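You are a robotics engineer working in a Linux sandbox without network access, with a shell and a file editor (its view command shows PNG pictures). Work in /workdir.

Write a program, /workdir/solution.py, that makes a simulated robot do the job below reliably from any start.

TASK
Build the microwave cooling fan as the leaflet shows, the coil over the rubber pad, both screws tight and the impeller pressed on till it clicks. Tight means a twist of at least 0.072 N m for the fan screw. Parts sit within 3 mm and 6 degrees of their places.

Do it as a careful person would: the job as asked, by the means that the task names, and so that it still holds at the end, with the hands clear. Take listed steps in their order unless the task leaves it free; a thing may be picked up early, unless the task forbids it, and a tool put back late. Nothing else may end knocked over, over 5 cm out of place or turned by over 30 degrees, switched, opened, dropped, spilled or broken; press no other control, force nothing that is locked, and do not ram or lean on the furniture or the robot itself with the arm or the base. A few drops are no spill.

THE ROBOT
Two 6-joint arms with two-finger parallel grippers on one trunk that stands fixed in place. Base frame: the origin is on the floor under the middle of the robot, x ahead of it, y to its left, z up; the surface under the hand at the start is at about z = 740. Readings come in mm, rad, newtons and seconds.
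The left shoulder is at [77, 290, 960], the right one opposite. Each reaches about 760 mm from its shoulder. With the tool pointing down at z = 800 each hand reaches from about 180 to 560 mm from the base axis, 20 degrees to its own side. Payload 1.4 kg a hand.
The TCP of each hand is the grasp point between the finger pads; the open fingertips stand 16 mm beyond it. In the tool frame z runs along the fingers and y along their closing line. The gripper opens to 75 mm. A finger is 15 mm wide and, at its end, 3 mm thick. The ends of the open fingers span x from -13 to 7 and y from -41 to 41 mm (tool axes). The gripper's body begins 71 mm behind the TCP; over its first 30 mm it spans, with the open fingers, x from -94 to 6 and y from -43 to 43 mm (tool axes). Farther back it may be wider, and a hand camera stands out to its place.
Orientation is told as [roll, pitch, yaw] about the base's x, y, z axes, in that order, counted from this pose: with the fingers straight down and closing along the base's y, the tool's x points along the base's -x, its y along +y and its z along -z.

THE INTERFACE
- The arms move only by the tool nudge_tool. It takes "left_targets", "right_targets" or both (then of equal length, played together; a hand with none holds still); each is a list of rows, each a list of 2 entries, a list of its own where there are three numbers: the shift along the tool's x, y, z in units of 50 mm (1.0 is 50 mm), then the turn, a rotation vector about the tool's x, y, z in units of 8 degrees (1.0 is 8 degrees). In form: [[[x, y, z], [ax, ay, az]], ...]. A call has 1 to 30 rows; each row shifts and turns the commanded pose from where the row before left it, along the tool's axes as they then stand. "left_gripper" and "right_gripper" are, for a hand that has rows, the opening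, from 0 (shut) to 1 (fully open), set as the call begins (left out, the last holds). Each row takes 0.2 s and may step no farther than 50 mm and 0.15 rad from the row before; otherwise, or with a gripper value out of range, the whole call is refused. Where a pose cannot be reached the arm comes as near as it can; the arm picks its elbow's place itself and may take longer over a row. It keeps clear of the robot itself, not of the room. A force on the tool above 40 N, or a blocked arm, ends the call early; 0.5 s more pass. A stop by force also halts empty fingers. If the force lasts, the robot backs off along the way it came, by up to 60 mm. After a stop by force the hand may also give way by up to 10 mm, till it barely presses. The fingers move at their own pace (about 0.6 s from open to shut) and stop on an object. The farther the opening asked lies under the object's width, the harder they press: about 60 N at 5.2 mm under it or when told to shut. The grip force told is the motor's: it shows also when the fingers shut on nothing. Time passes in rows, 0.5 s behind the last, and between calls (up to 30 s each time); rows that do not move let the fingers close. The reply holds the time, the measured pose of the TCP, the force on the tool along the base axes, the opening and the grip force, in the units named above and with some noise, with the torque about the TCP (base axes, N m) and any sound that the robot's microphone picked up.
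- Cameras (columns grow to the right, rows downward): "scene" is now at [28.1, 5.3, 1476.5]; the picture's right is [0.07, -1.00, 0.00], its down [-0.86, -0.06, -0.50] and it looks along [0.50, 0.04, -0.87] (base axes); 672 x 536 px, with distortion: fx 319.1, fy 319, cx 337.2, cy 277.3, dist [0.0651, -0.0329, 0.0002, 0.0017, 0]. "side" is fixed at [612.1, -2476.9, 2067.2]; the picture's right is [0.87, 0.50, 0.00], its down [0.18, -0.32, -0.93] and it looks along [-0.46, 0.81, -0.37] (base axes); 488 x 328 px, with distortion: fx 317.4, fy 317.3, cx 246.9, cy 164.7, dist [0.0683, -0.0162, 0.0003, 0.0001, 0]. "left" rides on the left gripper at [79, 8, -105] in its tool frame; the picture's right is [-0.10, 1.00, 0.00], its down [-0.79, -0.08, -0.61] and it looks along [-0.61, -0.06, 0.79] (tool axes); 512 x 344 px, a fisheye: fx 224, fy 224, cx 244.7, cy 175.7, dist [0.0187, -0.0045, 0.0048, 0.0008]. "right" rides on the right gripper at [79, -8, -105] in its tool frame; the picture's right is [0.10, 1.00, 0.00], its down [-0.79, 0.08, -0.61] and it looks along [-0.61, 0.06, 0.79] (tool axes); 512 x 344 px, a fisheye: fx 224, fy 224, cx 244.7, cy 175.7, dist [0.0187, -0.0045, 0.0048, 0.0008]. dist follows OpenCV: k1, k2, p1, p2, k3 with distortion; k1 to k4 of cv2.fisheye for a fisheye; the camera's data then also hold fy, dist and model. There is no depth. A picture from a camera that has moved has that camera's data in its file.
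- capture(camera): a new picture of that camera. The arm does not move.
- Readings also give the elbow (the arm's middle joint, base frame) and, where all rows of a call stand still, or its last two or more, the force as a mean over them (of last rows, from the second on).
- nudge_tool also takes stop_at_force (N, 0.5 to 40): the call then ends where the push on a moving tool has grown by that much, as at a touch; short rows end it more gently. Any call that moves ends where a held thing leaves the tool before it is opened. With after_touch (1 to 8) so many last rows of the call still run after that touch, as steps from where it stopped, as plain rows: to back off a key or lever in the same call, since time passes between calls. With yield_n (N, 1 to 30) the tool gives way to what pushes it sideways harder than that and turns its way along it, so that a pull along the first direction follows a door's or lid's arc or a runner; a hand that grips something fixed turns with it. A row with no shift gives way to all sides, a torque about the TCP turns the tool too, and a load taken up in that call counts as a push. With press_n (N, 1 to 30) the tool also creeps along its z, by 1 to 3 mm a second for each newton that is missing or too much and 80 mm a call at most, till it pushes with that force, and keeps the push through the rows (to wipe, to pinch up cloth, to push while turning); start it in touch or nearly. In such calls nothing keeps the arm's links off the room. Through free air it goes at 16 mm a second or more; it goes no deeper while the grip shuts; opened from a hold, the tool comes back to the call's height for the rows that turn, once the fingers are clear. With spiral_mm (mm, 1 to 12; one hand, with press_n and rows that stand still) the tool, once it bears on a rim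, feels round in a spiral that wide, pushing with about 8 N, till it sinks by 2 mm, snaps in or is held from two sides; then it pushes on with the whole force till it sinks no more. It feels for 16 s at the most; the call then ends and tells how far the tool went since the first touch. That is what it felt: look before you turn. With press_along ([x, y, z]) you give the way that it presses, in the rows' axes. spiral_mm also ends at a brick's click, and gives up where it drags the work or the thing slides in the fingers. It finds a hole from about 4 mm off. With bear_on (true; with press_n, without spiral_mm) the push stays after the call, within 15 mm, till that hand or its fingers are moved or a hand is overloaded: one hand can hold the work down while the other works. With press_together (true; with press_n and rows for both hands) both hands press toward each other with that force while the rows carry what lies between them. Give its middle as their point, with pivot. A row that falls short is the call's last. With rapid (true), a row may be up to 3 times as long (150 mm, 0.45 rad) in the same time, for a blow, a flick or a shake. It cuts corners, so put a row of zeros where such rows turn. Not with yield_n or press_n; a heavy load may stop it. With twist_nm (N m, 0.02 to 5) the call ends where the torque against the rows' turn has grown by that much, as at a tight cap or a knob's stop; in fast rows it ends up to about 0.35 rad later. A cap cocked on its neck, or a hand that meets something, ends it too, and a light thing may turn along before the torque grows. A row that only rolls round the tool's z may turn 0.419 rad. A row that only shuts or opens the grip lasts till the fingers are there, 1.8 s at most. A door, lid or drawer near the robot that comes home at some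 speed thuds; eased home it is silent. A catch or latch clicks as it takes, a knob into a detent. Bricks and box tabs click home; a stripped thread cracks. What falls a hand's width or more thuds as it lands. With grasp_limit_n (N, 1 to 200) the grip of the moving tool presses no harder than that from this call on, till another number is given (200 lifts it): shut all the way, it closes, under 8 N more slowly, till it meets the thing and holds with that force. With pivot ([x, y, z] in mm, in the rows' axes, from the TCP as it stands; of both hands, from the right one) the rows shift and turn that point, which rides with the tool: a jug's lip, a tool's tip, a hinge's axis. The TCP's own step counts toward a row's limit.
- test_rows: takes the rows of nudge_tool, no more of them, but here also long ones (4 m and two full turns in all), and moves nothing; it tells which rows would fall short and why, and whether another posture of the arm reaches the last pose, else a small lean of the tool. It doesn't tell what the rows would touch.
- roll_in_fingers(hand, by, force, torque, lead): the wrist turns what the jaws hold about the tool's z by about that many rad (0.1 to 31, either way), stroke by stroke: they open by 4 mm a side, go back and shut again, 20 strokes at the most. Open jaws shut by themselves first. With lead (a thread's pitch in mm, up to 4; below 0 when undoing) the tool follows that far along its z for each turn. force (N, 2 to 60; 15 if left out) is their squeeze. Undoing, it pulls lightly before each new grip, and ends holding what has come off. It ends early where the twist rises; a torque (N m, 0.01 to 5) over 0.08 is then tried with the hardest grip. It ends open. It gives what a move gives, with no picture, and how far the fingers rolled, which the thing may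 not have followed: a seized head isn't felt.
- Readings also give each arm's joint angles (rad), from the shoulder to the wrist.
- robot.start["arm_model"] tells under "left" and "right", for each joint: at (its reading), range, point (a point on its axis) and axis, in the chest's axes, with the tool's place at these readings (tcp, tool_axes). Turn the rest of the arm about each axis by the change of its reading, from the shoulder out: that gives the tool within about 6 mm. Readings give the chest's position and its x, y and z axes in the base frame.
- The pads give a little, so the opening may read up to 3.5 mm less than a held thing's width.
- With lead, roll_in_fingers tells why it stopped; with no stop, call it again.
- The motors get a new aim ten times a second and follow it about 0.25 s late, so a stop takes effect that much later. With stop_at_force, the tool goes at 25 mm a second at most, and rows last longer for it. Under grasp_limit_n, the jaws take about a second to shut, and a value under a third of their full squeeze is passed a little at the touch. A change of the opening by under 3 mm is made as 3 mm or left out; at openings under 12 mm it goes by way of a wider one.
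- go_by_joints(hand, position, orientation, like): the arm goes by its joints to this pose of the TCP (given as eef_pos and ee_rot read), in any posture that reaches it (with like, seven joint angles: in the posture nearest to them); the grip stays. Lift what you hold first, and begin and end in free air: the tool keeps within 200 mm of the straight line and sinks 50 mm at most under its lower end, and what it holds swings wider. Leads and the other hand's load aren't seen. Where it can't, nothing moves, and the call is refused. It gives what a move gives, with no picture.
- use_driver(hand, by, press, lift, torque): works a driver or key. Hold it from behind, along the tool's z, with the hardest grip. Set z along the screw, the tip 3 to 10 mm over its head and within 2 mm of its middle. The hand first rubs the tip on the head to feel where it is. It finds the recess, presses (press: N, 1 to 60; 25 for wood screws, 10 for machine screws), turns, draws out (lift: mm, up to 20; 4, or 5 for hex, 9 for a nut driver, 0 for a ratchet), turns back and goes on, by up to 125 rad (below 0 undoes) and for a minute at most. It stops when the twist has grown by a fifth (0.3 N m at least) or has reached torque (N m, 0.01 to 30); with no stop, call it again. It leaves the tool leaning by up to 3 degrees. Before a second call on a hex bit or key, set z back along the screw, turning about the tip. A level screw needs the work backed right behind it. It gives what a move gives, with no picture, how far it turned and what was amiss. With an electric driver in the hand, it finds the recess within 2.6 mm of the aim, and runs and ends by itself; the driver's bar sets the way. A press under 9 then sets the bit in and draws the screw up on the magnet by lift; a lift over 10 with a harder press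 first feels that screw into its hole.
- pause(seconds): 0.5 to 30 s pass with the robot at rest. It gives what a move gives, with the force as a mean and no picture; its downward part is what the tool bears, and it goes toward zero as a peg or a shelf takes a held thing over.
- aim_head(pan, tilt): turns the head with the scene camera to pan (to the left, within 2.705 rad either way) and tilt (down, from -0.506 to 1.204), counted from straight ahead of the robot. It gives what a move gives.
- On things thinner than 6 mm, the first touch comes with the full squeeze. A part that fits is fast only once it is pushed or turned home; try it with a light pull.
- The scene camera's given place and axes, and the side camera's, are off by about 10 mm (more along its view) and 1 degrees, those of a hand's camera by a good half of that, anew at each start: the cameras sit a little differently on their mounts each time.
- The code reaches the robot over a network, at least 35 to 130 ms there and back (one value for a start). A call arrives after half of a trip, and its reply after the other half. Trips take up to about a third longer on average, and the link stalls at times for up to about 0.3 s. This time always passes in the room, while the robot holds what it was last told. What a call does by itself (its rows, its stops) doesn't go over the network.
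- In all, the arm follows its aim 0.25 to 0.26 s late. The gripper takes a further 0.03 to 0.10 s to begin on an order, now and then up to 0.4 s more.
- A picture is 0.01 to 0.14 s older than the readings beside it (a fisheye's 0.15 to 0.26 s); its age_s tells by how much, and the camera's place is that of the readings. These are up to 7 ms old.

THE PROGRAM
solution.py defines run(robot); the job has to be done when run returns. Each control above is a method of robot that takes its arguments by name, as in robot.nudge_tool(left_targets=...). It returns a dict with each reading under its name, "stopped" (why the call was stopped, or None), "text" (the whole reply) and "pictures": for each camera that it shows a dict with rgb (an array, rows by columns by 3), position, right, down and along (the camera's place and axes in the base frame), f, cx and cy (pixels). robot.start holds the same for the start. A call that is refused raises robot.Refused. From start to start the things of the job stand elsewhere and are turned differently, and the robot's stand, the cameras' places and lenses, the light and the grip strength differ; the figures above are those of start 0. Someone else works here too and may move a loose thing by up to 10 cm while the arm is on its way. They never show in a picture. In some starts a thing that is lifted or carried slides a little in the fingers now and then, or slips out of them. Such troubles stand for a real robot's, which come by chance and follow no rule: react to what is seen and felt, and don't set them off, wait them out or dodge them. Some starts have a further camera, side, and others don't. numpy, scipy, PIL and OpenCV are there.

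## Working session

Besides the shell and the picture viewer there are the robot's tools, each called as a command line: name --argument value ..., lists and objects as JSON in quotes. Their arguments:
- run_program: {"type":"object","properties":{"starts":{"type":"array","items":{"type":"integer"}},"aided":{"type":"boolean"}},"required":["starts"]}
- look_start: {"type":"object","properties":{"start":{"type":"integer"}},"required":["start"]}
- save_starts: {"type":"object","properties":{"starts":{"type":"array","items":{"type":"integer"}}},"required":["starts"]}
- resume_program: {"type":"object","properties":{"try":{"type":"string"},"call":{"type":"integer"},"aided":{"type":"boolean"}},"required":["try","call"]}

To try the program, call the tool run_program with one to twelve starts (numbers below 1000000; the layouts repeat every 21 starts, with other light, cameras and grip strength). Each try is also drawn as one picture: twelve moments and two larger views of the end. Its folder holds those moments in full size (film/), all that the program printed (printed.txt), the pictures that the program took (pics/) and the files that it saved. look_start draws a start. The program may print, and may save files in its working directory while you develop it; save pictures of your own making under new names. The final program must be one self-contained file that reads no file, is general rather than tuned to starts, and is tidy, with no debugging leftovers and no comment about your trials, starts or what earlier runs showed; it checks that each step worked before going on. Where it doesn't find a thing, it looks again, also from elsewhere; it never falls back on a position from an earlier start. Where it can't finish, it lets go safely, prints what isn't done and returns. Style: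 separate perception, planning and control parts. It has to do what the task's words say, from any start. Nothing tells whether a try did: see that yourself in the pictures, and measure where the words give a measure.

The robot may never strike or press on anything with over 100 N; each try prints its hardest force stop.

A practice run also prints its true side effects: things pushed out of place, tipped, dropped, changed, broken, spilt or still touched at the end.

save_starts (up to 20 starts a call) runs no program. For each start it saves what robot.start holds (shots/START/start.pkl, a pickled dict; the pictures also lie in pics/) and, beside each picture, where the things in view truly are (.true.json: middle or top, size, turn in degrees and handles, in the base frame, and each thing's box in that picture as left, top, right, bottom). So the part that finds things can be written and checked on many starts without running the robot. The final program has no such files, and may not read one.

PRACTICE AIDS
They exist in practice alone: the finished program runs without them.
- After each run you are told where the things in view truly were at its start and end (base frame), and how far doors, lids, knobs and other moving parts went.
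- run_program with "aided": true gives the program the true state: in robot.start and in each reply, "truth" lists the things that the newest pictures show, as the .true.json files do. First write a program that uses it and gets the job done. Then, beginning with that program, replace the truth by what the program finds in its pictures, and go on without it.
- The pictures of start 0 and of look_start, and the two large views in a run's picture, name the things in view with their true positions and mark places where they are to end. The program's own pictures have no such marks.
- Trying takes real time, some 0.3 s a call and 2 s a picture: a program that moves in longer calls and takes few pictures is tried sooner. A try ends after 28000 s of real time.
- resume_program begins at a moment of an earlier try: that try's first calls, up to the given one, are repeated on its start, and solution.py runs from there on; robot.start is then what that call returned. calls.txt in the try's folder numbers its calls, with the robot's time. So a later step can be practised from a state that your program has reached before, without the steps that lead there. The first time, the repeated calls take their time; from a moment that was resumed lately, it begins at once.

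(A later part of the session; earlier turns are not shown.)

View /workdir/v/m0.png

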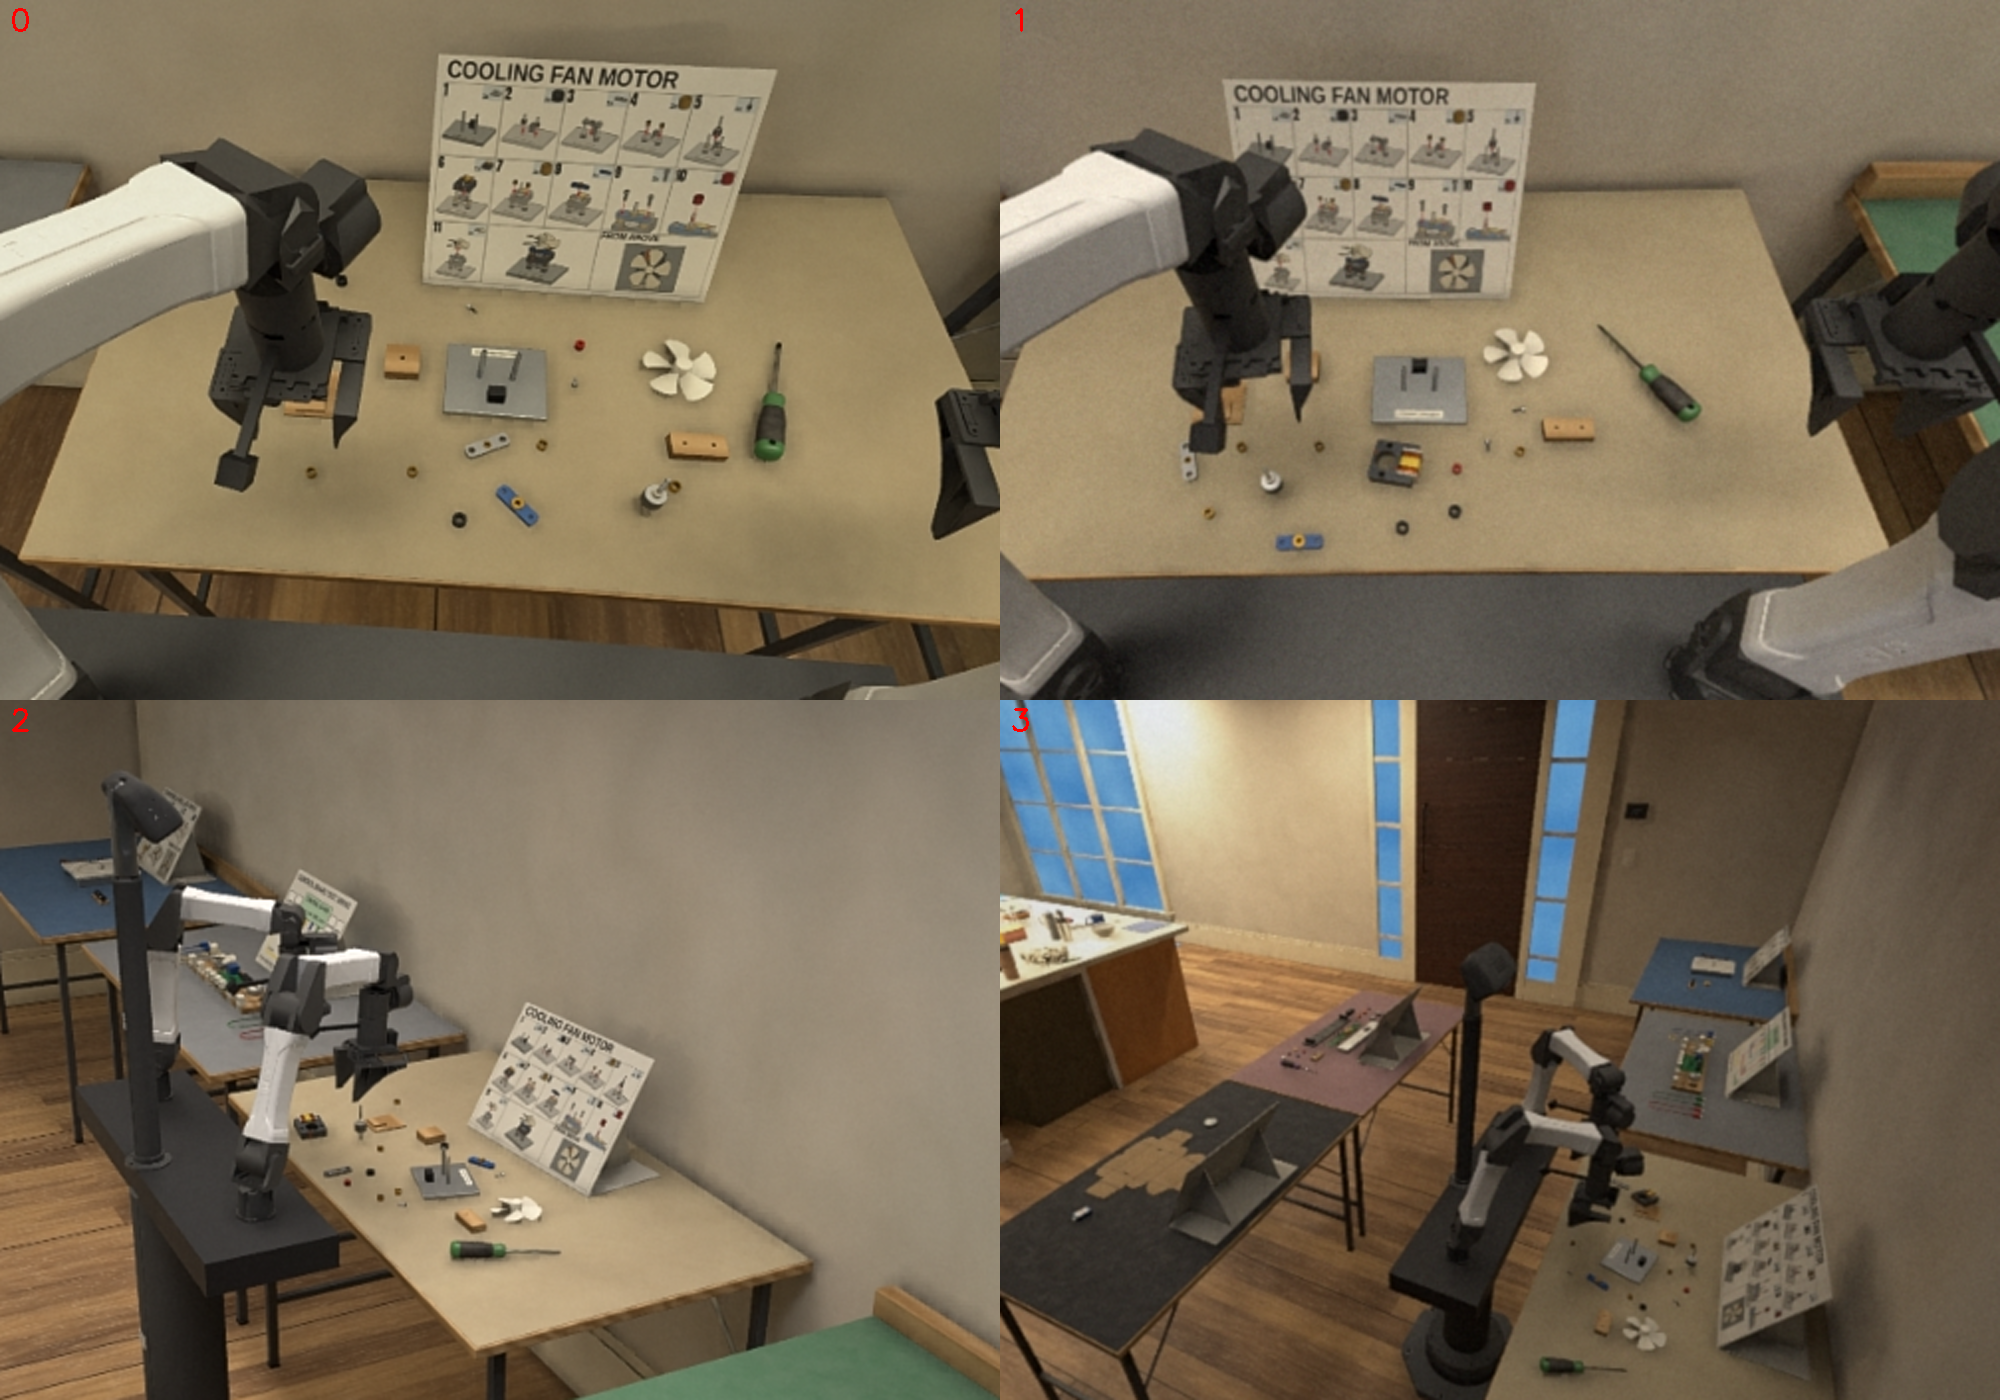

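View /workdir/v/m4.png

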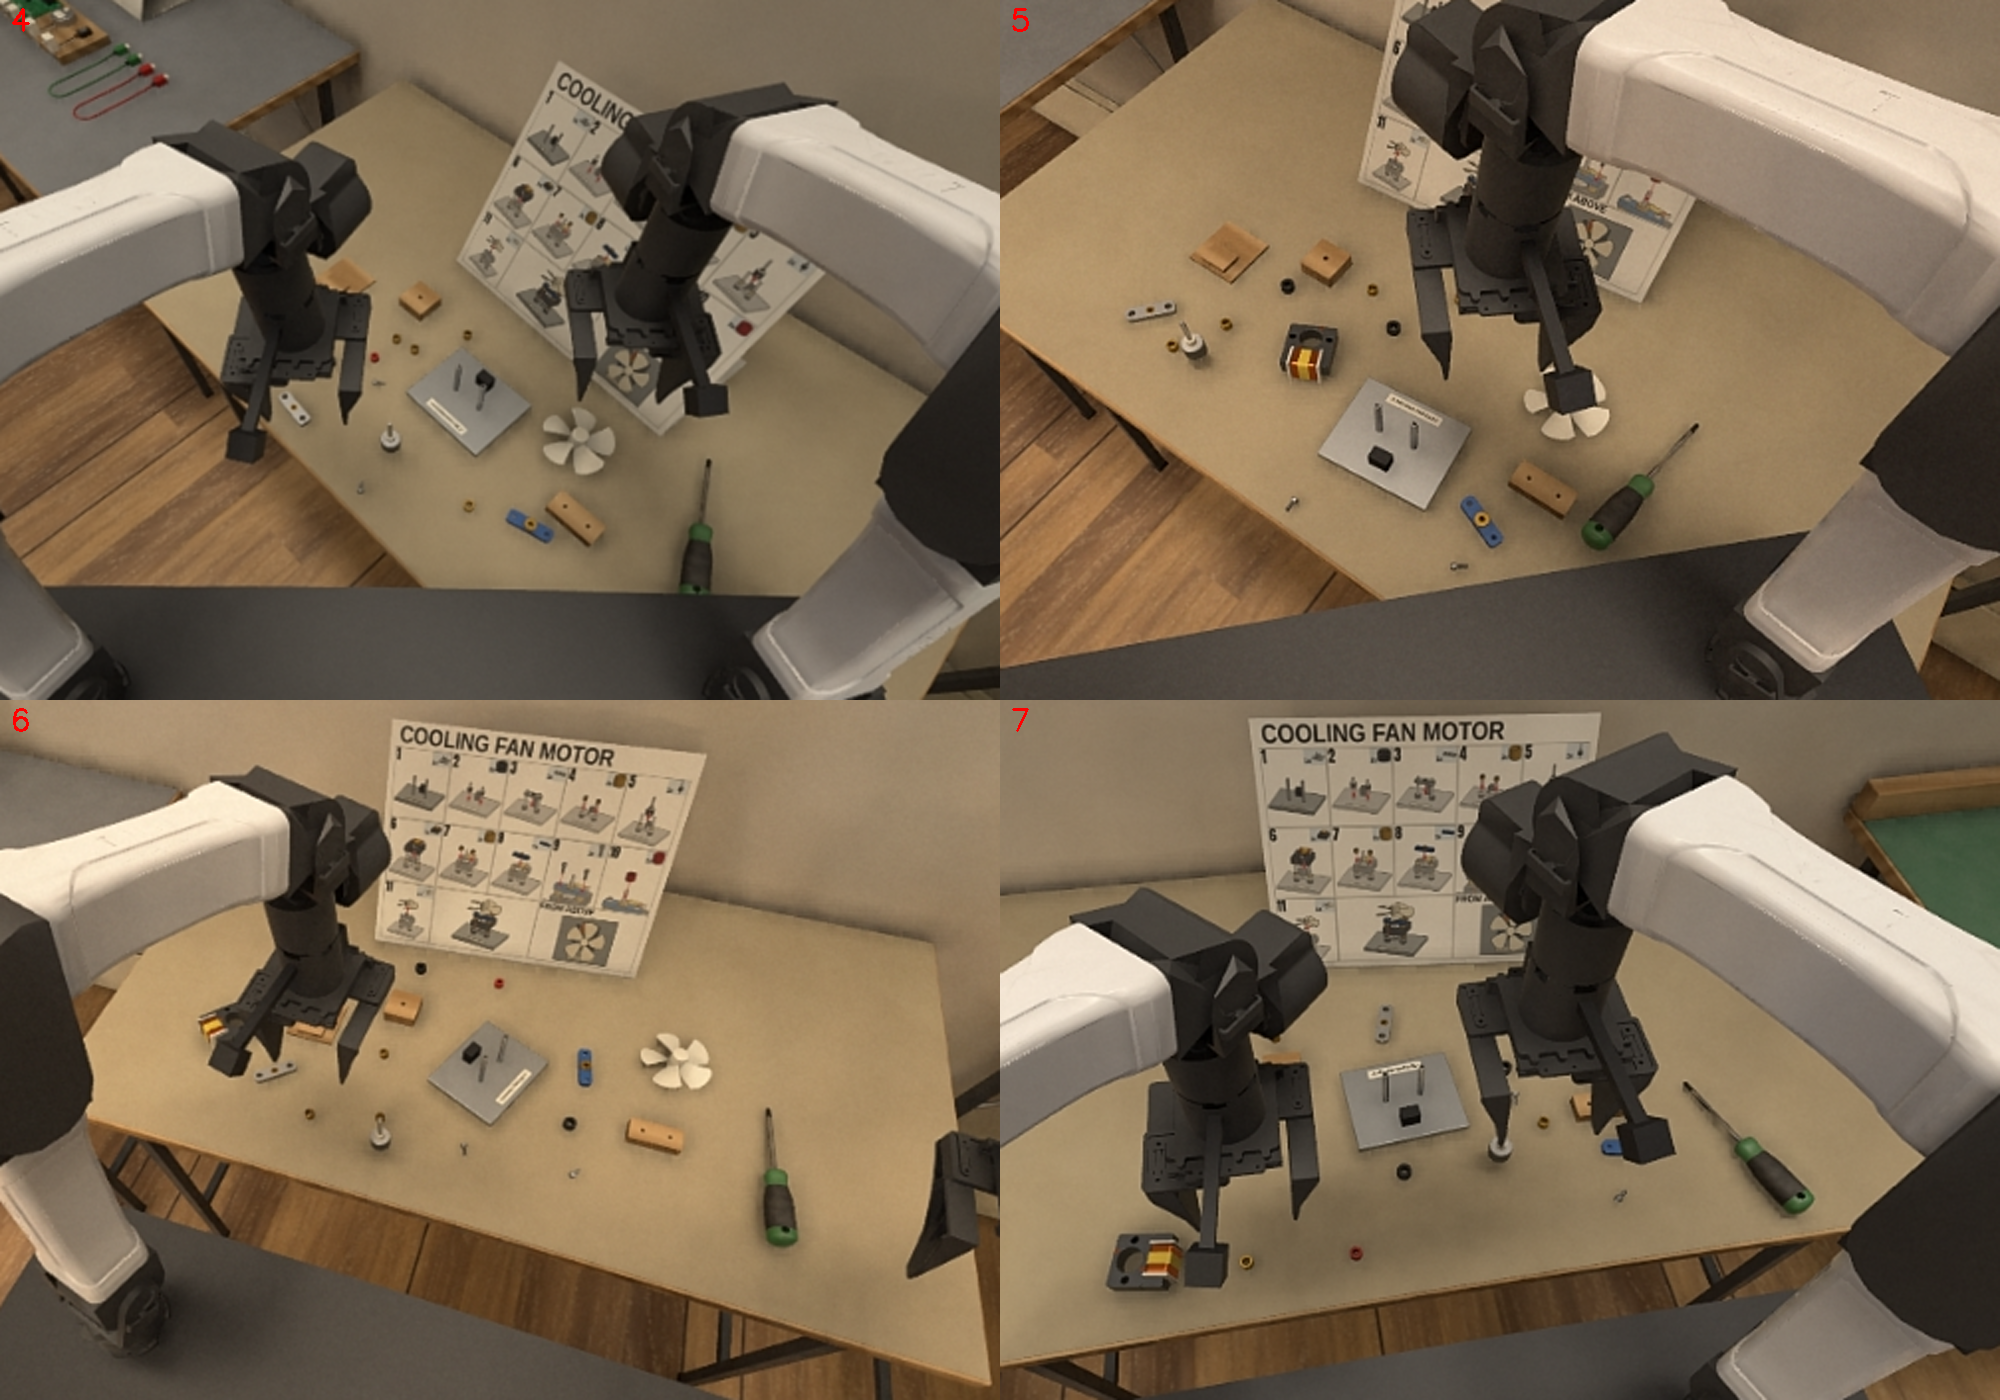

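save_starts --starts '[20,21,22,23,24,25,26,27,28,29,30,31,32,33,34,35,36,37,38,39]'

```text
shots/20: start.pkl, pics/000_scene.true.json, pics/000_right.true.json, pics/000_left.true.json, pics/000_side.true.json
shots/21: start.pkl, pics/000_scene.true.json, pics/000_right.true.json, pics/000_left.true.json, pics/000_side.true.json
shots/22: start.pkl, pics/000_scene.true.json, pics/000_right.true.json, pics/000_left.true.json, pics/000_side.true.json
shots/23: start.pkl, pics/000_scene.true.json, pics/000_right.true.json, pics/000_left.true.json, pics/000_side.true.json
shots/24: start.pkl, pics/000_scene.true.json, pics/000_right.true.json, pics/000_left.true.json, pics/000_side.true.json
shots/25: start.pkl, pics/000_scene.true.json, pics/000_right.true.json, pics/000_left.true.json, pics/000_side.true.json
shots/26: start.pkl, pics/000_scene.true.json, pics/000_right.true.json, pics/000_left.true.json, pics/000_side.true.json
shots/27: start.pkl, pics/000_scene.true.json, pics/000_right.true.json, pics/000_left.true.json, pics/000_side.true.json
shots/28: start.pkl, pics/000_scene.true.json, pics/000_right.true.json, pics/000_left.true.json, pics/000_side.true.json
shots/29: start.pkl, pics/000_scene.true.json, pics/000_right.true.json, pics/000_left.true.json, pics/000_side.true.json
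shots/30: start.pkl, pics/000_scene.true.json, pics/000_right.true.json, pics/000_left.true.json
shots/31: start.pkl, pics/000_scene.true.json, pics/000_right.true.json, pics/000_left.true.json, pics/000_side.true.json
shots/32: start.pkl, pics/000_scene.true.json, pics/000_right.true.json, pics/000_left.true.json, pics/000_side.true.json
shots/33: start.pkl, pics/000_scene.true.json, pics/000_right.true.json, pics/000_left.true.json, pics/000_side.true.json
shots/34: start.pkl, pics/000_scene.true.json, pics/000_right.true.json, pics/000_left.true.json, pics/000_side.true.json
shots/35: start.pkl, pics/000_scene.true.json, pics/000_right.true.json, pics/000_left.true.json, pics/000_side.true.json
shots/36: start.pkl, pics/000_scene.true.json, pics/000_right.true.json, pics/000_left.true.json, pics/000_side.true.json
shots/37: start.pkl, pics/000_scene.true.json, pics/000_right.true.json, pics/000_left.true.json, pics/000_side.true.json
shots/38: start.pkl, pics/000_scene.true.json, pics/000_right.true.json, pics/000_left.true.json, pics/000_side.true.json
shots/39: start.pkl, pics/000_scene.true.json, pics/000_right.true.json, pics/000_left.true.json, pics/000_side.true.json
```

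```bash
cd /workdir; cat > lay.py <<'E'
import cv2,json,pickle,numpy as np
def things(s):
    T={}
    for c in ['scene','left','right','side']:
        try: t=json.load(open(f'shots/{s}/pics/000_{c}.true.json'))['things']
        except: continue
        for x in t: T[(x['name'],tuple(x['centre']))]=x
    return T
if __name__=='__main__':
  for s in range(40):
    d=pickle.load(open(f'shots/{s}/start.pkl','rb'))
    p=d['pictures']
    print(s,'scene',p['scene']['position'],round(p['scene']['f']),'hand f',p['left']['f'],p['left']['cx'],p['left']['cy'],p['left']['model'],p['left']['rgb'].shape,'L',d['left_eef_pos'],'R',d['right_eef_pos'],d.get('head pan, tilt'),d['chest position'], 'side' in p)
  tiles=[]
  col={'brass spacer':(0,160,220),'rubber grommet':(0,0,0),'thrust collar':(0,0,255),'fan screw':(255,0,255),'blue bearing bridge':(255,80,0),'flat bearing bridge':(150,150,150),'fan rotor':(200,200,0),'fan stator':(0,100,255),'green screwdriver':(0,150,0)}
  for s in range(21):
    im=np.full((400,600,3),255,np.uint8)
    P=lambda x,y:(int(300-y*.45),int(385-x*.45))
    T=things(s)
    if s+21<40:
      T2=things(s+21)
      new=[k for k in T2 if k not in T]
      print(s,len(T),len(T2),new)
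    for (n,c),x in T.items():
        a=np.radians(x['yaw']);u=np.array([np.cos(a),np.sin(a)]);v=np.array([-u[1],u[0]])
        pts=[np.array(c[:2])+u*x['size'][0]/2*i+v*x['size'][1]/2*j for i,j in[(1,1),(1,-1),(-1,-1),(-1,1)]]
        cv2.polylines(im,[np.array([P(*p) for p in pts])],True,col.get(n,(100,140,100)),2)
        if n in('fan base','fan stator','green screwdriver'): cv2.line(im,P(*c[:2]),P(*(np.array(c[:2])+(v if n!='green screwdriver' else u)*60)),(0,0,255),1)
    for y in(300,-300):
        cv2.circle(im,P(60,y),4,(0,0,0),-1); cv2.circle(im,P(60,y),int(600*.45),(200,200,200),1)
    cv2.putText(im,str(s),(10,30),0,1,(0,0,255),2); cv2.rectangle(im,(0,0),(599,399),(0,0,0))
    tiles.append(im)
  tiles+= [tiles[0]*0]*3
  for k in range(2):
    t=tiles[k*12:k*12+12]
    cv2.imwrite(f'v/lay{k}.png',np.vstack([np.hstack(t[i:i+3]) for i in range(0,12,3)]))
E
python3 lay.py
```

```text
0 scene [  28.1    5.3 1476.5] 319 hand f 224.0 244.7 175.7 fisheye (344, 512, 3) L [312.2, 131.6, 964.8] R [257.3, -471.3, 963.5] [0.072, 1.047] [-0.0, 0.1, 960.1] True
1 scene [2.3600e+01 1.0000e-01 1.4723e+03] 284 hand f 224.0 244.7 175.7 fisheye (344, 512, 3) L [304.2, 133.9, 967.5] R [274.6, -446.0, 990.6] [0.002, 1.105] [-0.1, -0.0, 959.9] True
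2 scene [ -695.9 -2473.8  2036.2] 733 hand f 224.0 244.7 175.7 fisheye (344, 512, 3) L [289.7, 165.4, 1004.0] R [313.7, -107.4, 990.6] None [-0.0, -0.0, 960.2] True
3 scene [  434.6 -1355.1  2012.5] 297 hand f 224.0 244.7 175.7 fisheye (344, 512, 3) L [254.7, 94.2, 1011.8] R [308.4, -122.7, 965.5] None [-0.2, 0.1, 959.9] True
4 scene [  25.3    1.9 1473.8] 291 hand f 224.0 244.7 175.7 fisheye (344, 512, 3) L [313.0, 115.5, 964.8] R [338.1, -203.1, 965.4] [0.026, 1.084] [0.1, 0.1, 959.9] True
5 scene [  22.4  -11.8 1472.2] 347 hand f 224.0 244.7 175.7 fisheye (344, 512, 3) L [262.9, 460.9, 962.1] R [301.9, -136.9, 1003.6] [-0.171, 1.107] [-0.1, 0.0, 960.0] True
6 scene [  23.3   22.5 1475.2] 309 hand f 224.0 244.7 175.7 fisheye (344, 512, 3) L [336.8, 212.5, 965.3] R [290.2, -409.7, 962.3] [0.314, 1.065] [0.1, 0.0, 960.0] True
7 scene [  26.1  -12.5 1475.5] 351 hand f 224.0 244.7 175.7 fisheye (344, 512, 3) L [266.4, 56.3, 967.4] R [281.3, -179.4, 1020.9] [-0.171, 1.061] [0.0, -0.2, 959.8] True
8 scene [  30.7   16.  1480.6] 305 hand f 224.0 244.7 175.7 fisheye (344, 512, 3) L [303.6, 252.9, 1009.8] R [266.2, -48.3, 966.8] [0.206, 0.993] [-0.0, 0.1, 960.0] True
9 scene [ 796.6 -937.  1665.4] 391 hand f 224.0 244.7 175.7 fisheye (344, 512, 3) L [335.0, 263.0, 1023.4] R [322.4, -96.6, 964.9] None [0.1, -0.0, 959.9] True
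10 scene [  31.4    7.2 1480.1] 295 hand f 224.0 244.7 175.7 fisheye (344, 512, 3) L [297.9, 150.2, 966.1] R [308.0, -125.1, 966.4] [0.093, 1.0] [-0.1, -0.1, 959.9] True
11 scene [  19.5   28.5 1474. ] 313 hand f 224.0 244.7 175.7 fisheye (344, 512, 3) L [291.4, 273.0, 964.5] R [268.9, -10.3, 967.6] [0.41, 1.08] [0.1, 0.0, 960.0] True
12 scene [  27.1    9.2 1476. ] 295 hand f 224.0 244.7 175.7 fisheye (344, 512, 3) L [329.5, 222.8, 965.4] R [322.3, -89.7, 966.6] [0.126, 1.054] [0.1, 0.0, 960.0] True
13 scene [  763.4 -1403.3  2051.1] 434 hand f 224.0 244.7 175.7 fisheye (344, 512, 3) L [361.7, 244.3, 965.6] R [269.8, -43.3, 990.8] None [-0.2, 0.1, 960.0] True
14 scene [  26.7  -12.6 1476. ] 310 hand f 224.0 244.7 175.7 fisheye (344, 512, 3) L [270.5, 57.9, 965.3] R [302.0, -257.1, 965.3] [-0.171, 1.052] [0.0, -0.0, 960.1] True
15 scene [   16.1 -2068.7  1674. ] 286 hand f 224.0 244.7 175.7 fisheye (344, 512, 3) L [321.4, 97.9, 966.4] R [339.4, -199.9, 965.8] None [-0.1, -0.0, 960.0] True
16 scene [ -524.2 -2220.5  2078.9] 298 hand f 224.0 244.7 175.7 fisheye (344, 512, 3) L [340.5, 206.1, 965.3] R [319.3, -97.3, 966.3] None [0.0, -0.1, 960.0] True
17 scene [  27.3   15.4 1477.2] 322 hand f 224.0 244.7 175.7 fisheye (344, 512, 3) L [325.4, 265.1, 966.1] R [269.9, -20.2, 990.9] [0.208, 1.037] [0.1, -0.2, 959.9] True
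18 scene [  535.4 -1245.1  1703.5] 309 hand f 224.0 244.7 175.7 fisheye (344, 512, 3) L [336.3, 210.2, 965.5] R [312.9, -132.8, 971.9] None [0.2, 0.0, 960.1] True
19 scene [  29.4   10.1 1478.3] 298 hand f 224.0 244.7 175.7 fisheye (344, 512, 3) L [342.9, 204.9, 966.5] R [324.1, -88.0, 966.7] [0.134, 1.023] [-0.1, 0.0, 960.0] True
20 scene [  641.6 -1767.1  1573.4] 401 hand f 224.0 244.7 175.7 fisheye (344, 512, 3) L [292.8, 157.3, 1025.2] R [262.9, -77.3, 988.8] None [0.2, 0.1, 960.0] True
21 scene [  36.3    5.7 1485.3] 327 hand f 224.0 244.7 175.7 fisheye (344, 512, 3) L [267.0, 453.0, 1006.4] R [255.2, -467.6, 963.7] [0.07, 0.935] [0.1, 0.1, 960.1] True
22 scene [  22.2   10.2 1471.8] 346 hand f 224.0 244.7 175.7 fisheye (344, 512, 3) L [345.8, 190.9, 966.6] R [313.8, -107.5, 966.9] [0.148, 1.112] [0.1, 0.2, 959.8] True
23 scene [  25.8   -9.2 1474.8] 312 hand f 224.0 244.7 175.7 fisheye (344, 512, 3) L [296.2, 152.8, 965.6] R [263.7, -453.4, 1001.7] [-0.127, 1.07] [-0.2, -0.1, 959.9] True
24 scene [  748.6 -1482.1  2255.7] 435 hand f 224.0 244.7 175.7 fisheye (344, 512, 3) L [300.3, 151.9, 965.3] R [262.7, -455.6, 962.7] None [0.0, -0.1, 960.2] True
25 scene [  14.6   -9.5 1466.1] 300 hand f 224.0 244.7 175.7 fisheye (344, 512, 3) L [273.8, 442.9, 993.3] R [300.9, -143.4, 965.1] [-0.155, 1.201] [-0.2, 0.0, 960.0] True
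26 scene [  21.3   -6.9 1470.8] 353 hand f 224.0 244.7 175.7 fisheye (344, 512, 3) L [264.6, 459.2, 1020.0] R [311.2, -118.4, 966.0] [-0.101, 1.127] [-0.1, -0.0, 960.0] True
27 scene [ 669.  -969.1 2157.5] 328 hand f 224.0 244.7 175.7 fisheye (344, 512, 3) L [370.6, 237.8, 966.0] R [271.4, -69.0, 1017.0] None [-0.1, -0.3, 960.1] True
28 scene [ 2.8600e+01 -6.0000e-01  1.4769e+03] 286 hand f 224.0 244.7 175.7 fisheye (344, 512, 3) L [271.3, 46.3, 967.7] R [291.0, -164.3, 992.9] [-0.009, 1.042] [-0.0, -0.0, 960.2] True
29 scene [  29.2   21.5 1480.4] 310 hand f 224.0 244.7 175.7 fisheye (344, 512, 3) L [315.8, 235.7, 999.3] R [267.0, -66.1, 966.0] [0.278, 0.997] [0.3, -0.0, 959.8] True
30 scene [  19.5   26.4 1473.2] 323 hand f 224.0 244.7 175.7 fisheye (344, 512, 3) L [315.3, 238.5, 965.1] R [284.7, -421.3, 962.6] [0.382, 1.093] [-0.0, -0.1, 959.9] False
31 scene [  30.9    2.4 1479.1] 348 hand f 224.0 244.7 175.7 fisheye (344, 512, 3) L [300.1, 145.8, 966.3] R [303.9, -135.5, 966.2] [0.031, 1.012] [0.2, -0.2, 960.0] True
32 scene [  12.2   36.5 1471.6] 286 hand f 224.0 244.7 175.7 fisheye (344, 512, 3) L [277.7, 287.1, 964.6] R [305.6, -374.0, 961.8] [0.56, 1.115] [-0.1, -0.0, 959.9] True
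33 scene [  321.3 -1506.7  1857.4] 287 hand f 224.0 244.7 175.7 fisheye (344, 512, 3) L [304.6, 256.5, 988.7] R [321.1, -83.6, 967.1] None [-0.1, 0.1, 960.1] True
34 scene [  28.6   15.1 1478.3] 317 hand f 224.0 244.7 175.7 fisheye (344, 512, 3) L [341.5, 202.8, 965.7] R [267.1, -56.1, 965.5] [0.199, 1.023] [-0.1, 0.2, 960.1] True
35 scene [ -692.7 -2546.5  1896.9] 733 hand f 224.0 244.7 175.7 fisheye (344, 512, 3) L [274.0, 31.2, 967.2] R [333.2, -215.0, 966.0] None [0.1, 0.1, 959.9] True
36 scene [ 817.1 -836.9 1989.3] 319 hand f 224.0 244.7 175.7 fisheye (344, 512, 3) L [284.1, 423.4, 962.3] R [339.2, -200.4, 965.5] None [0.0, -0.0, 960.0] True
37 scene [ -422.8 -2228.9  1845.7] 284 hand f 224.0 244.7 175.7 fisheye (344, 512, 3) L [297.5, 149.0, 1026.4] R [311.8, -132.5, 971.4] None [-0.1, -0.0, 960.0] True
38 scene [  27.4   14.7 1477. ] 302 hand f 224.0 244.7 175.7 fisheye (344, 512, 3) L [318.3, 239.0, 965.6] R [266.1, -57.7, 990.3] [0.197, 1.038] [-0.1, 0.1, 960.1] True
39 scene [  22.    21.2 1473.8] 328 hand f 224.0 244.7 175.7 fisheye (344, 512, 3) L [297.7, 158.7, 1003.8] R [269.0, -64.0, 966.0] [0.304, 1.084] [0.0, -0.1, 959.9] True
0 16 15 [('green screwdriver', (525.0, -462.0, 755.0))]
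1 16 16 []
2 16 16 [('fan screw', (407.0, -173.0, 744.0)), ('green screwdriver', (491.0, -437.0, 755.0))]
3 16 15 []
4 16 16 [('brass spacer', (560.0, 27.0, 745.0)), ('brass spacer', (569.0, -81.0, 745.0))]
5 16 16 [('green screwdriver', (268.0, -320.0, 755.0))]
6 16 16 [('fan screw', (408.0, -109.0, 743.0)), ('fan screw block', (492.0, -200.0, 748.0))]
7 16 16 [('fan screw block', (442.0, -350.0, 748.0))]
8 14 14 [('rubber grommet', (548.0, 334.0, 745.0)), ('fan stator', (446.0, 248.0, 754.0)), ('fan impeller', (615.0, -117.0, 753.0))]
9 16 16 [('brass spacer', (596.0, 412.0, 745.0))]
10 16 16 []
11 16 16 [('green screwdriver', (309.0, -280.0, 755.0))]
12 16 16 [('fan base', (545.0, 31.0, 776.0)), ('brass spacer', (428.0, 65.0, 745.0)), ('brass spacer', (433.0, 15.0, 745.0)), ('flat bearing bridge', (397.0, 155.0, 744.0)), ('fan rotor', (489.0, 381.0, 781.0)), ('fan stator', (342.0, 255.0, 754.0)), ('blue bearing bridge', (566.0, -273.0, 746.0)), ('fan screw', (383.0, 57.0, 743.0)), ('stator rest', (496.0, 310.0, 745.0))]
13 16 16 [('brass spacer', (420.0, 409.0, 745.0)), ('flat bearing bridge', (625.0, 104.0, 744.0)), ('fan stator', (448.0, 264.0, 754.0))]
14 16 16 []
15 16 16 [('green screwdriver', (445.0, -480.0, 755.0))]
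16 16 16 [('green screwdriver', (408.0, -331.0, 755.0))]
17 16 16 [('green screwdriver', (443.0, -303.0, 755.0))]
18 16 16 [('brass spacer', (302.0, 235.0, 745.0)), ('brass spacer', (387.0, 150.0, 745.0)), ('green screwdriver', (507.0, -262.0, 755.0)), ('stator rest', (496.0, 360.0, 745.0))]
```

View /workdir/v/lay0.png

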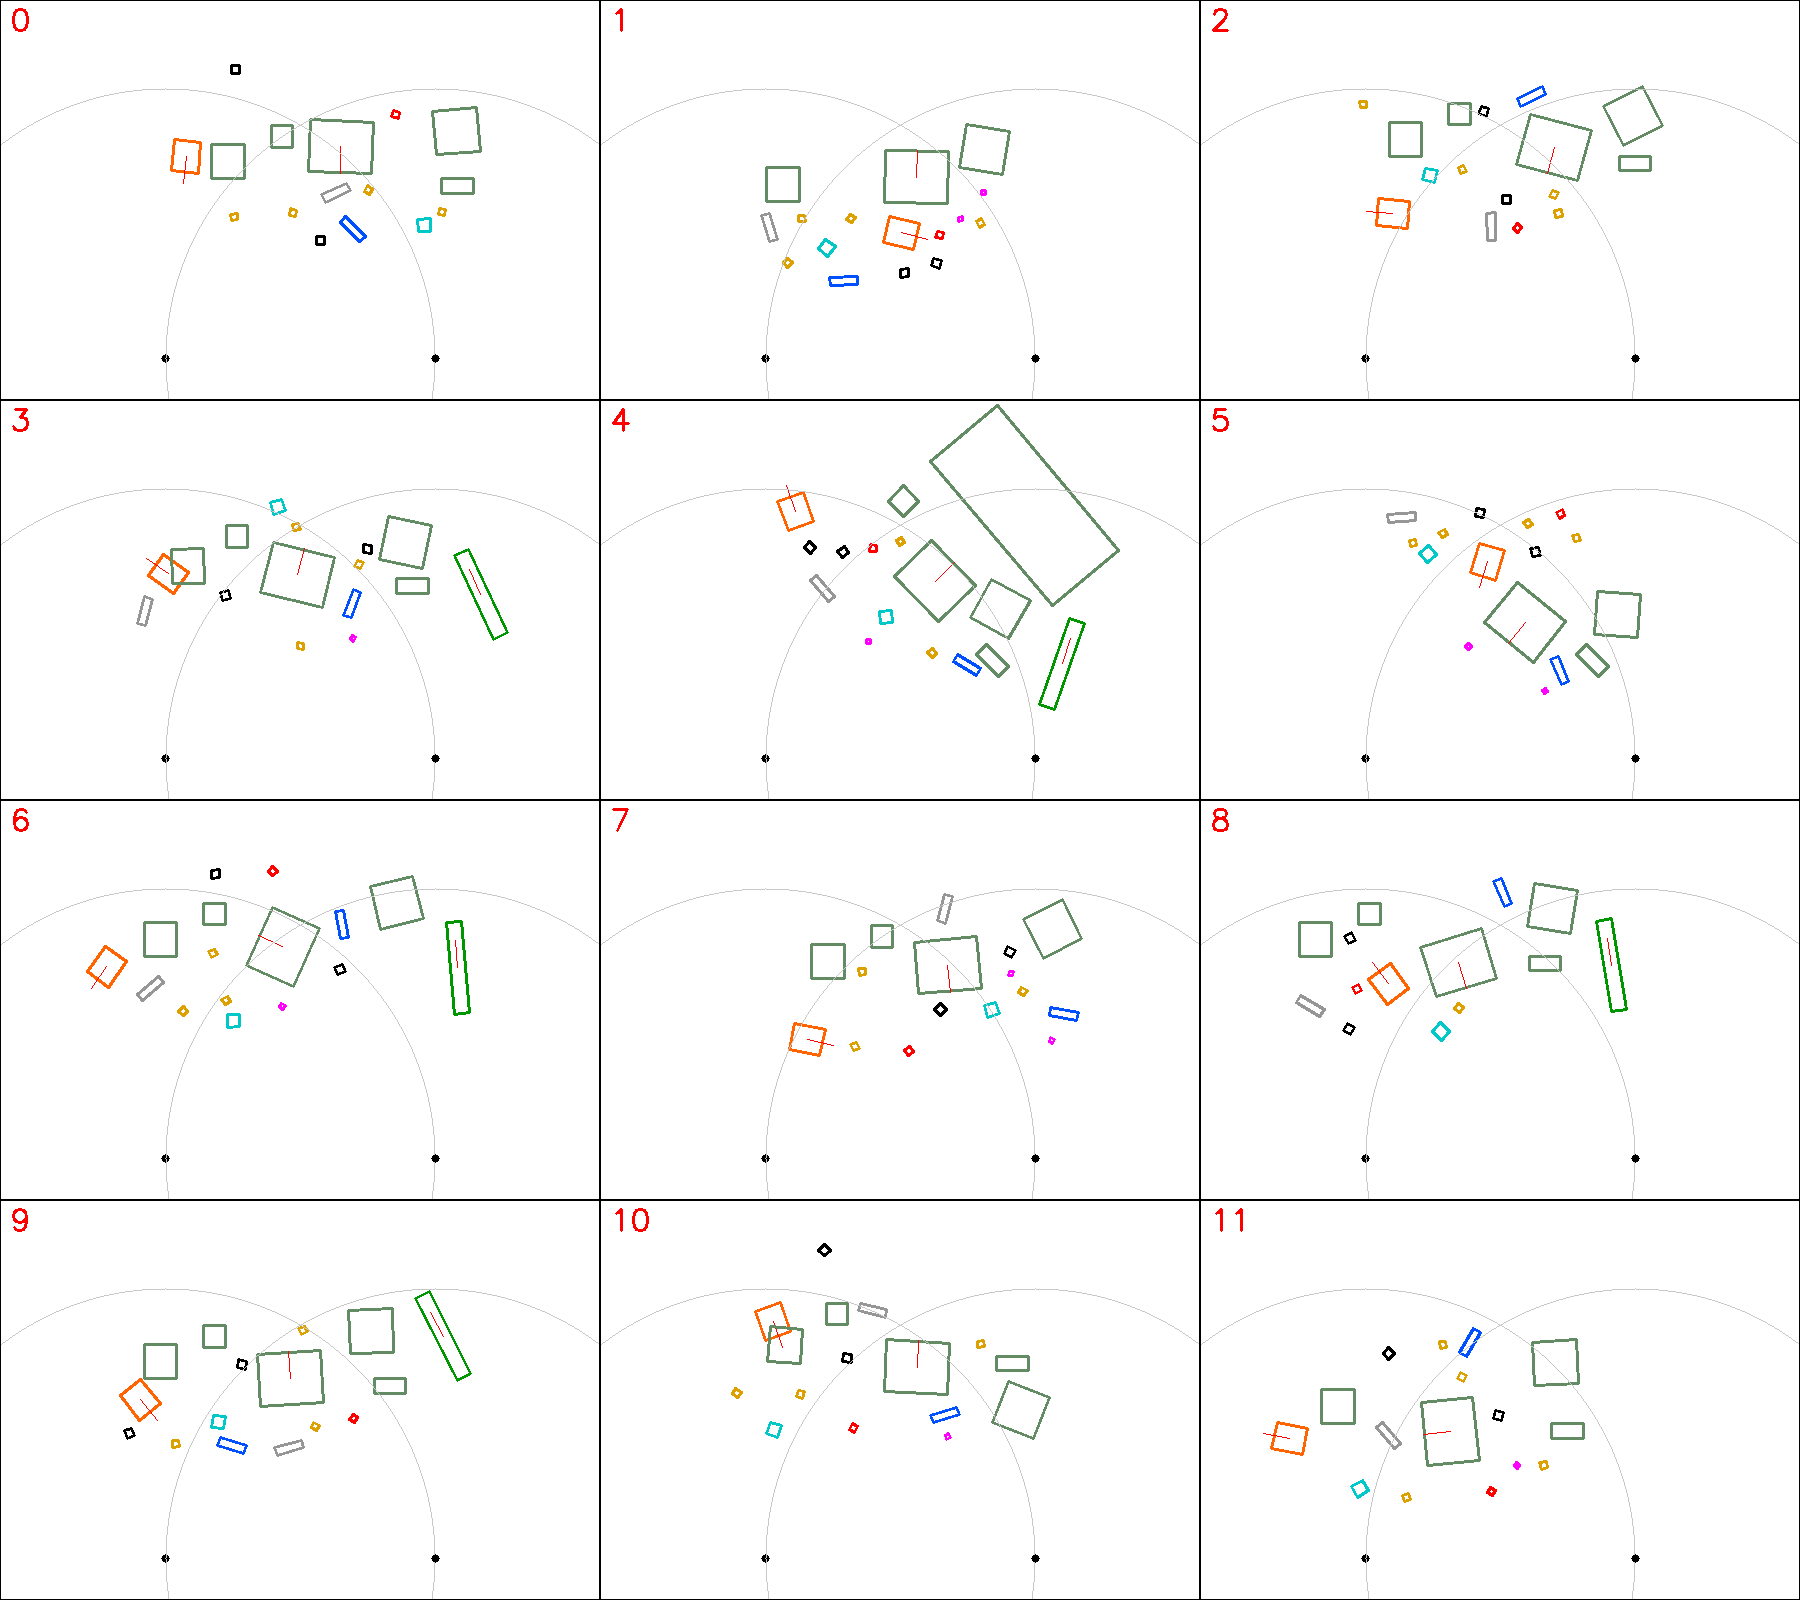

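View /workdir/v/lay1.png

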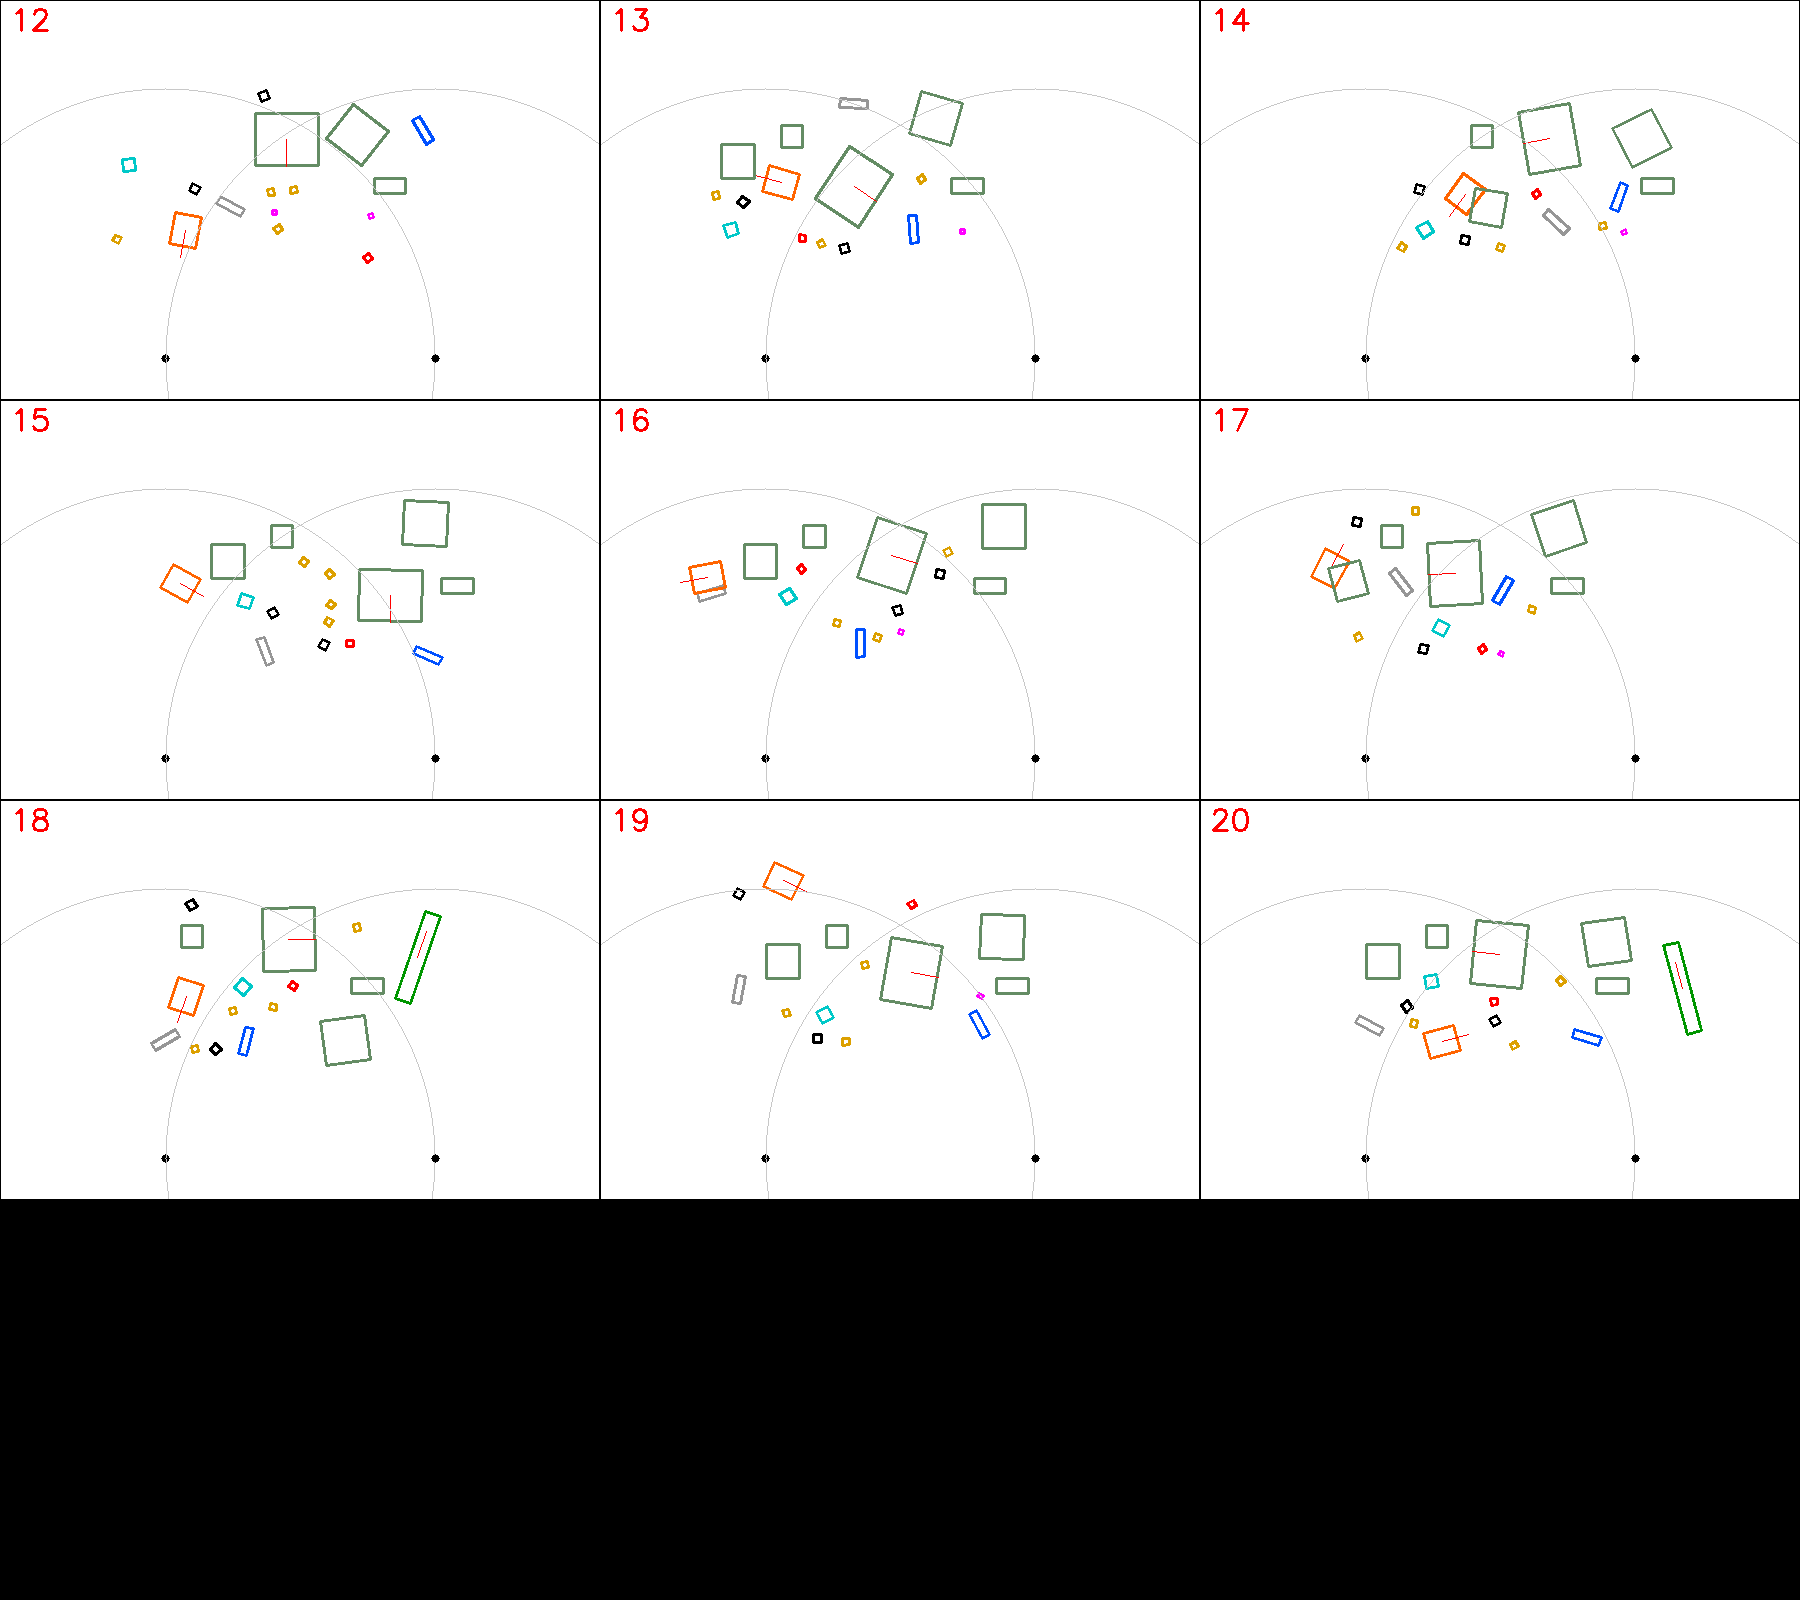

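```bash
cd /workdir; mkdir -p dev; cat > dev/lib0.py <<'E'
import time, pickle, json
import numpy as np, cv2
from scipy.spatial.transform import Rotation as Rot
R0=np.diag([-1.,1,-1])
def rpy2R(r): return Rot.from_euler('xyz',r).as_matrix()@R0
def R2rpy(R): return Rot.from_matrix(R@R0).as_euler('xyz')
class Bot:
    def __init__(s,robot):
        s.r=robot; s.last=robot.start; s.log=[]
        s.cmd={h:s.pose(h) for h in('left','right')}
    def pose(s,h): return np.array(s.last[h+'_eef_pos'],float), rpy2R(s.last[h+'_ee_rot'])
    def call(s,name,**k):
        t=time.time()
        r=getattr(s.r,name)(**k)
        rec=dict(name=name,args=k,reply={a:b for a,b in r.items() if a!='pictures'},cmd=dict(s.cmd),wall=time.time()-t)
        s.log.append(rec)
        if 'left_eef_pos' in r: s.last=r
        return r
    def rows(s,h,p,R,step=40,astep=.12,n=None):
        p0,Rc=s.cmd[h]
        rv=Rot.from_matrix(Rc.T@R).as_rotvec()
        n=n or max(1,int(np.ceil(max(np.linalg.norm(p-p0)/step,np.linalg.norm(rv)/astep))))
        d=(p-p0)/n; dR=Rot.from_rotvec(rv/n).as_matrix(); out=[]
        for i in range(n):
            out.append([(Rc.T@d/50).tolist(),(rv/n/np.radians(8)).tolist()]); Rc=Rc@dR
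        return out
    def move(s,h,p,R=None,grip=None,still=0,step=40,astep=.12,n=None,**k):
        p=np.array(p,float); R=s.cmd[h][1] if R is None else R
        rows=s.rows(h,p,R,step,astep,n)+[[[0,0,0],[0,0,0]]]*still
        if grip is not None: k[h+'_gripper']=grip
        s.cmd[h]=(p,R)
        for i in range(0,len(rows),30):
            r=s.call('nudge_tool',**{h+'_targets':rows[i:i+30]},**k)
        return r
    def shot(s,cam):
        r=s.call('capture',camera=cam)
        s.log[-1]['pic']=dict(r['pictures'][cam])
        return r
    def save(s,n='log.pkl'): pickle.dump(s.log,open(n,'wb'))
E
cat > dev/e1.py <<'E'
def run(robot):
    b=Bot(robot)
    print(dir(robot)); 
    print(robot.start['truth'])
    t=time.time()
    r=b.move('right',[300,-400,1000])
    print(time.time()-t, type(r), r.keys(), type(r['pictures']), list(r['pictures'].keys())); print(r['text'])
    t=time.time()
    r=b.move('right',[300,-400,1000],still=3)
    print(time.time()-t); print(r['text'])
    t=time.time()
    r=b.shot('right'); print(time.time()-t, r.keys()); print(r['text'])
    r=b.call('test_rows',right_targets=[[[-10,0,4],[0,0,0]]]); print(r)
    r=b.move('left',[300,350,1000])
    # leaflet close-ups
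    for y in(-60,-190,-320):
      for z,x in((960,640),(850,600)):
        r=b.move('right',[x,y,z+40],rpy2R([0,-0.55,0]),still=2); print(r['text'])
        b.shot('right')
    b.save()
E
cat dev/lib0.py dev/e1.py > solution.py
```

```text
(no output)
```

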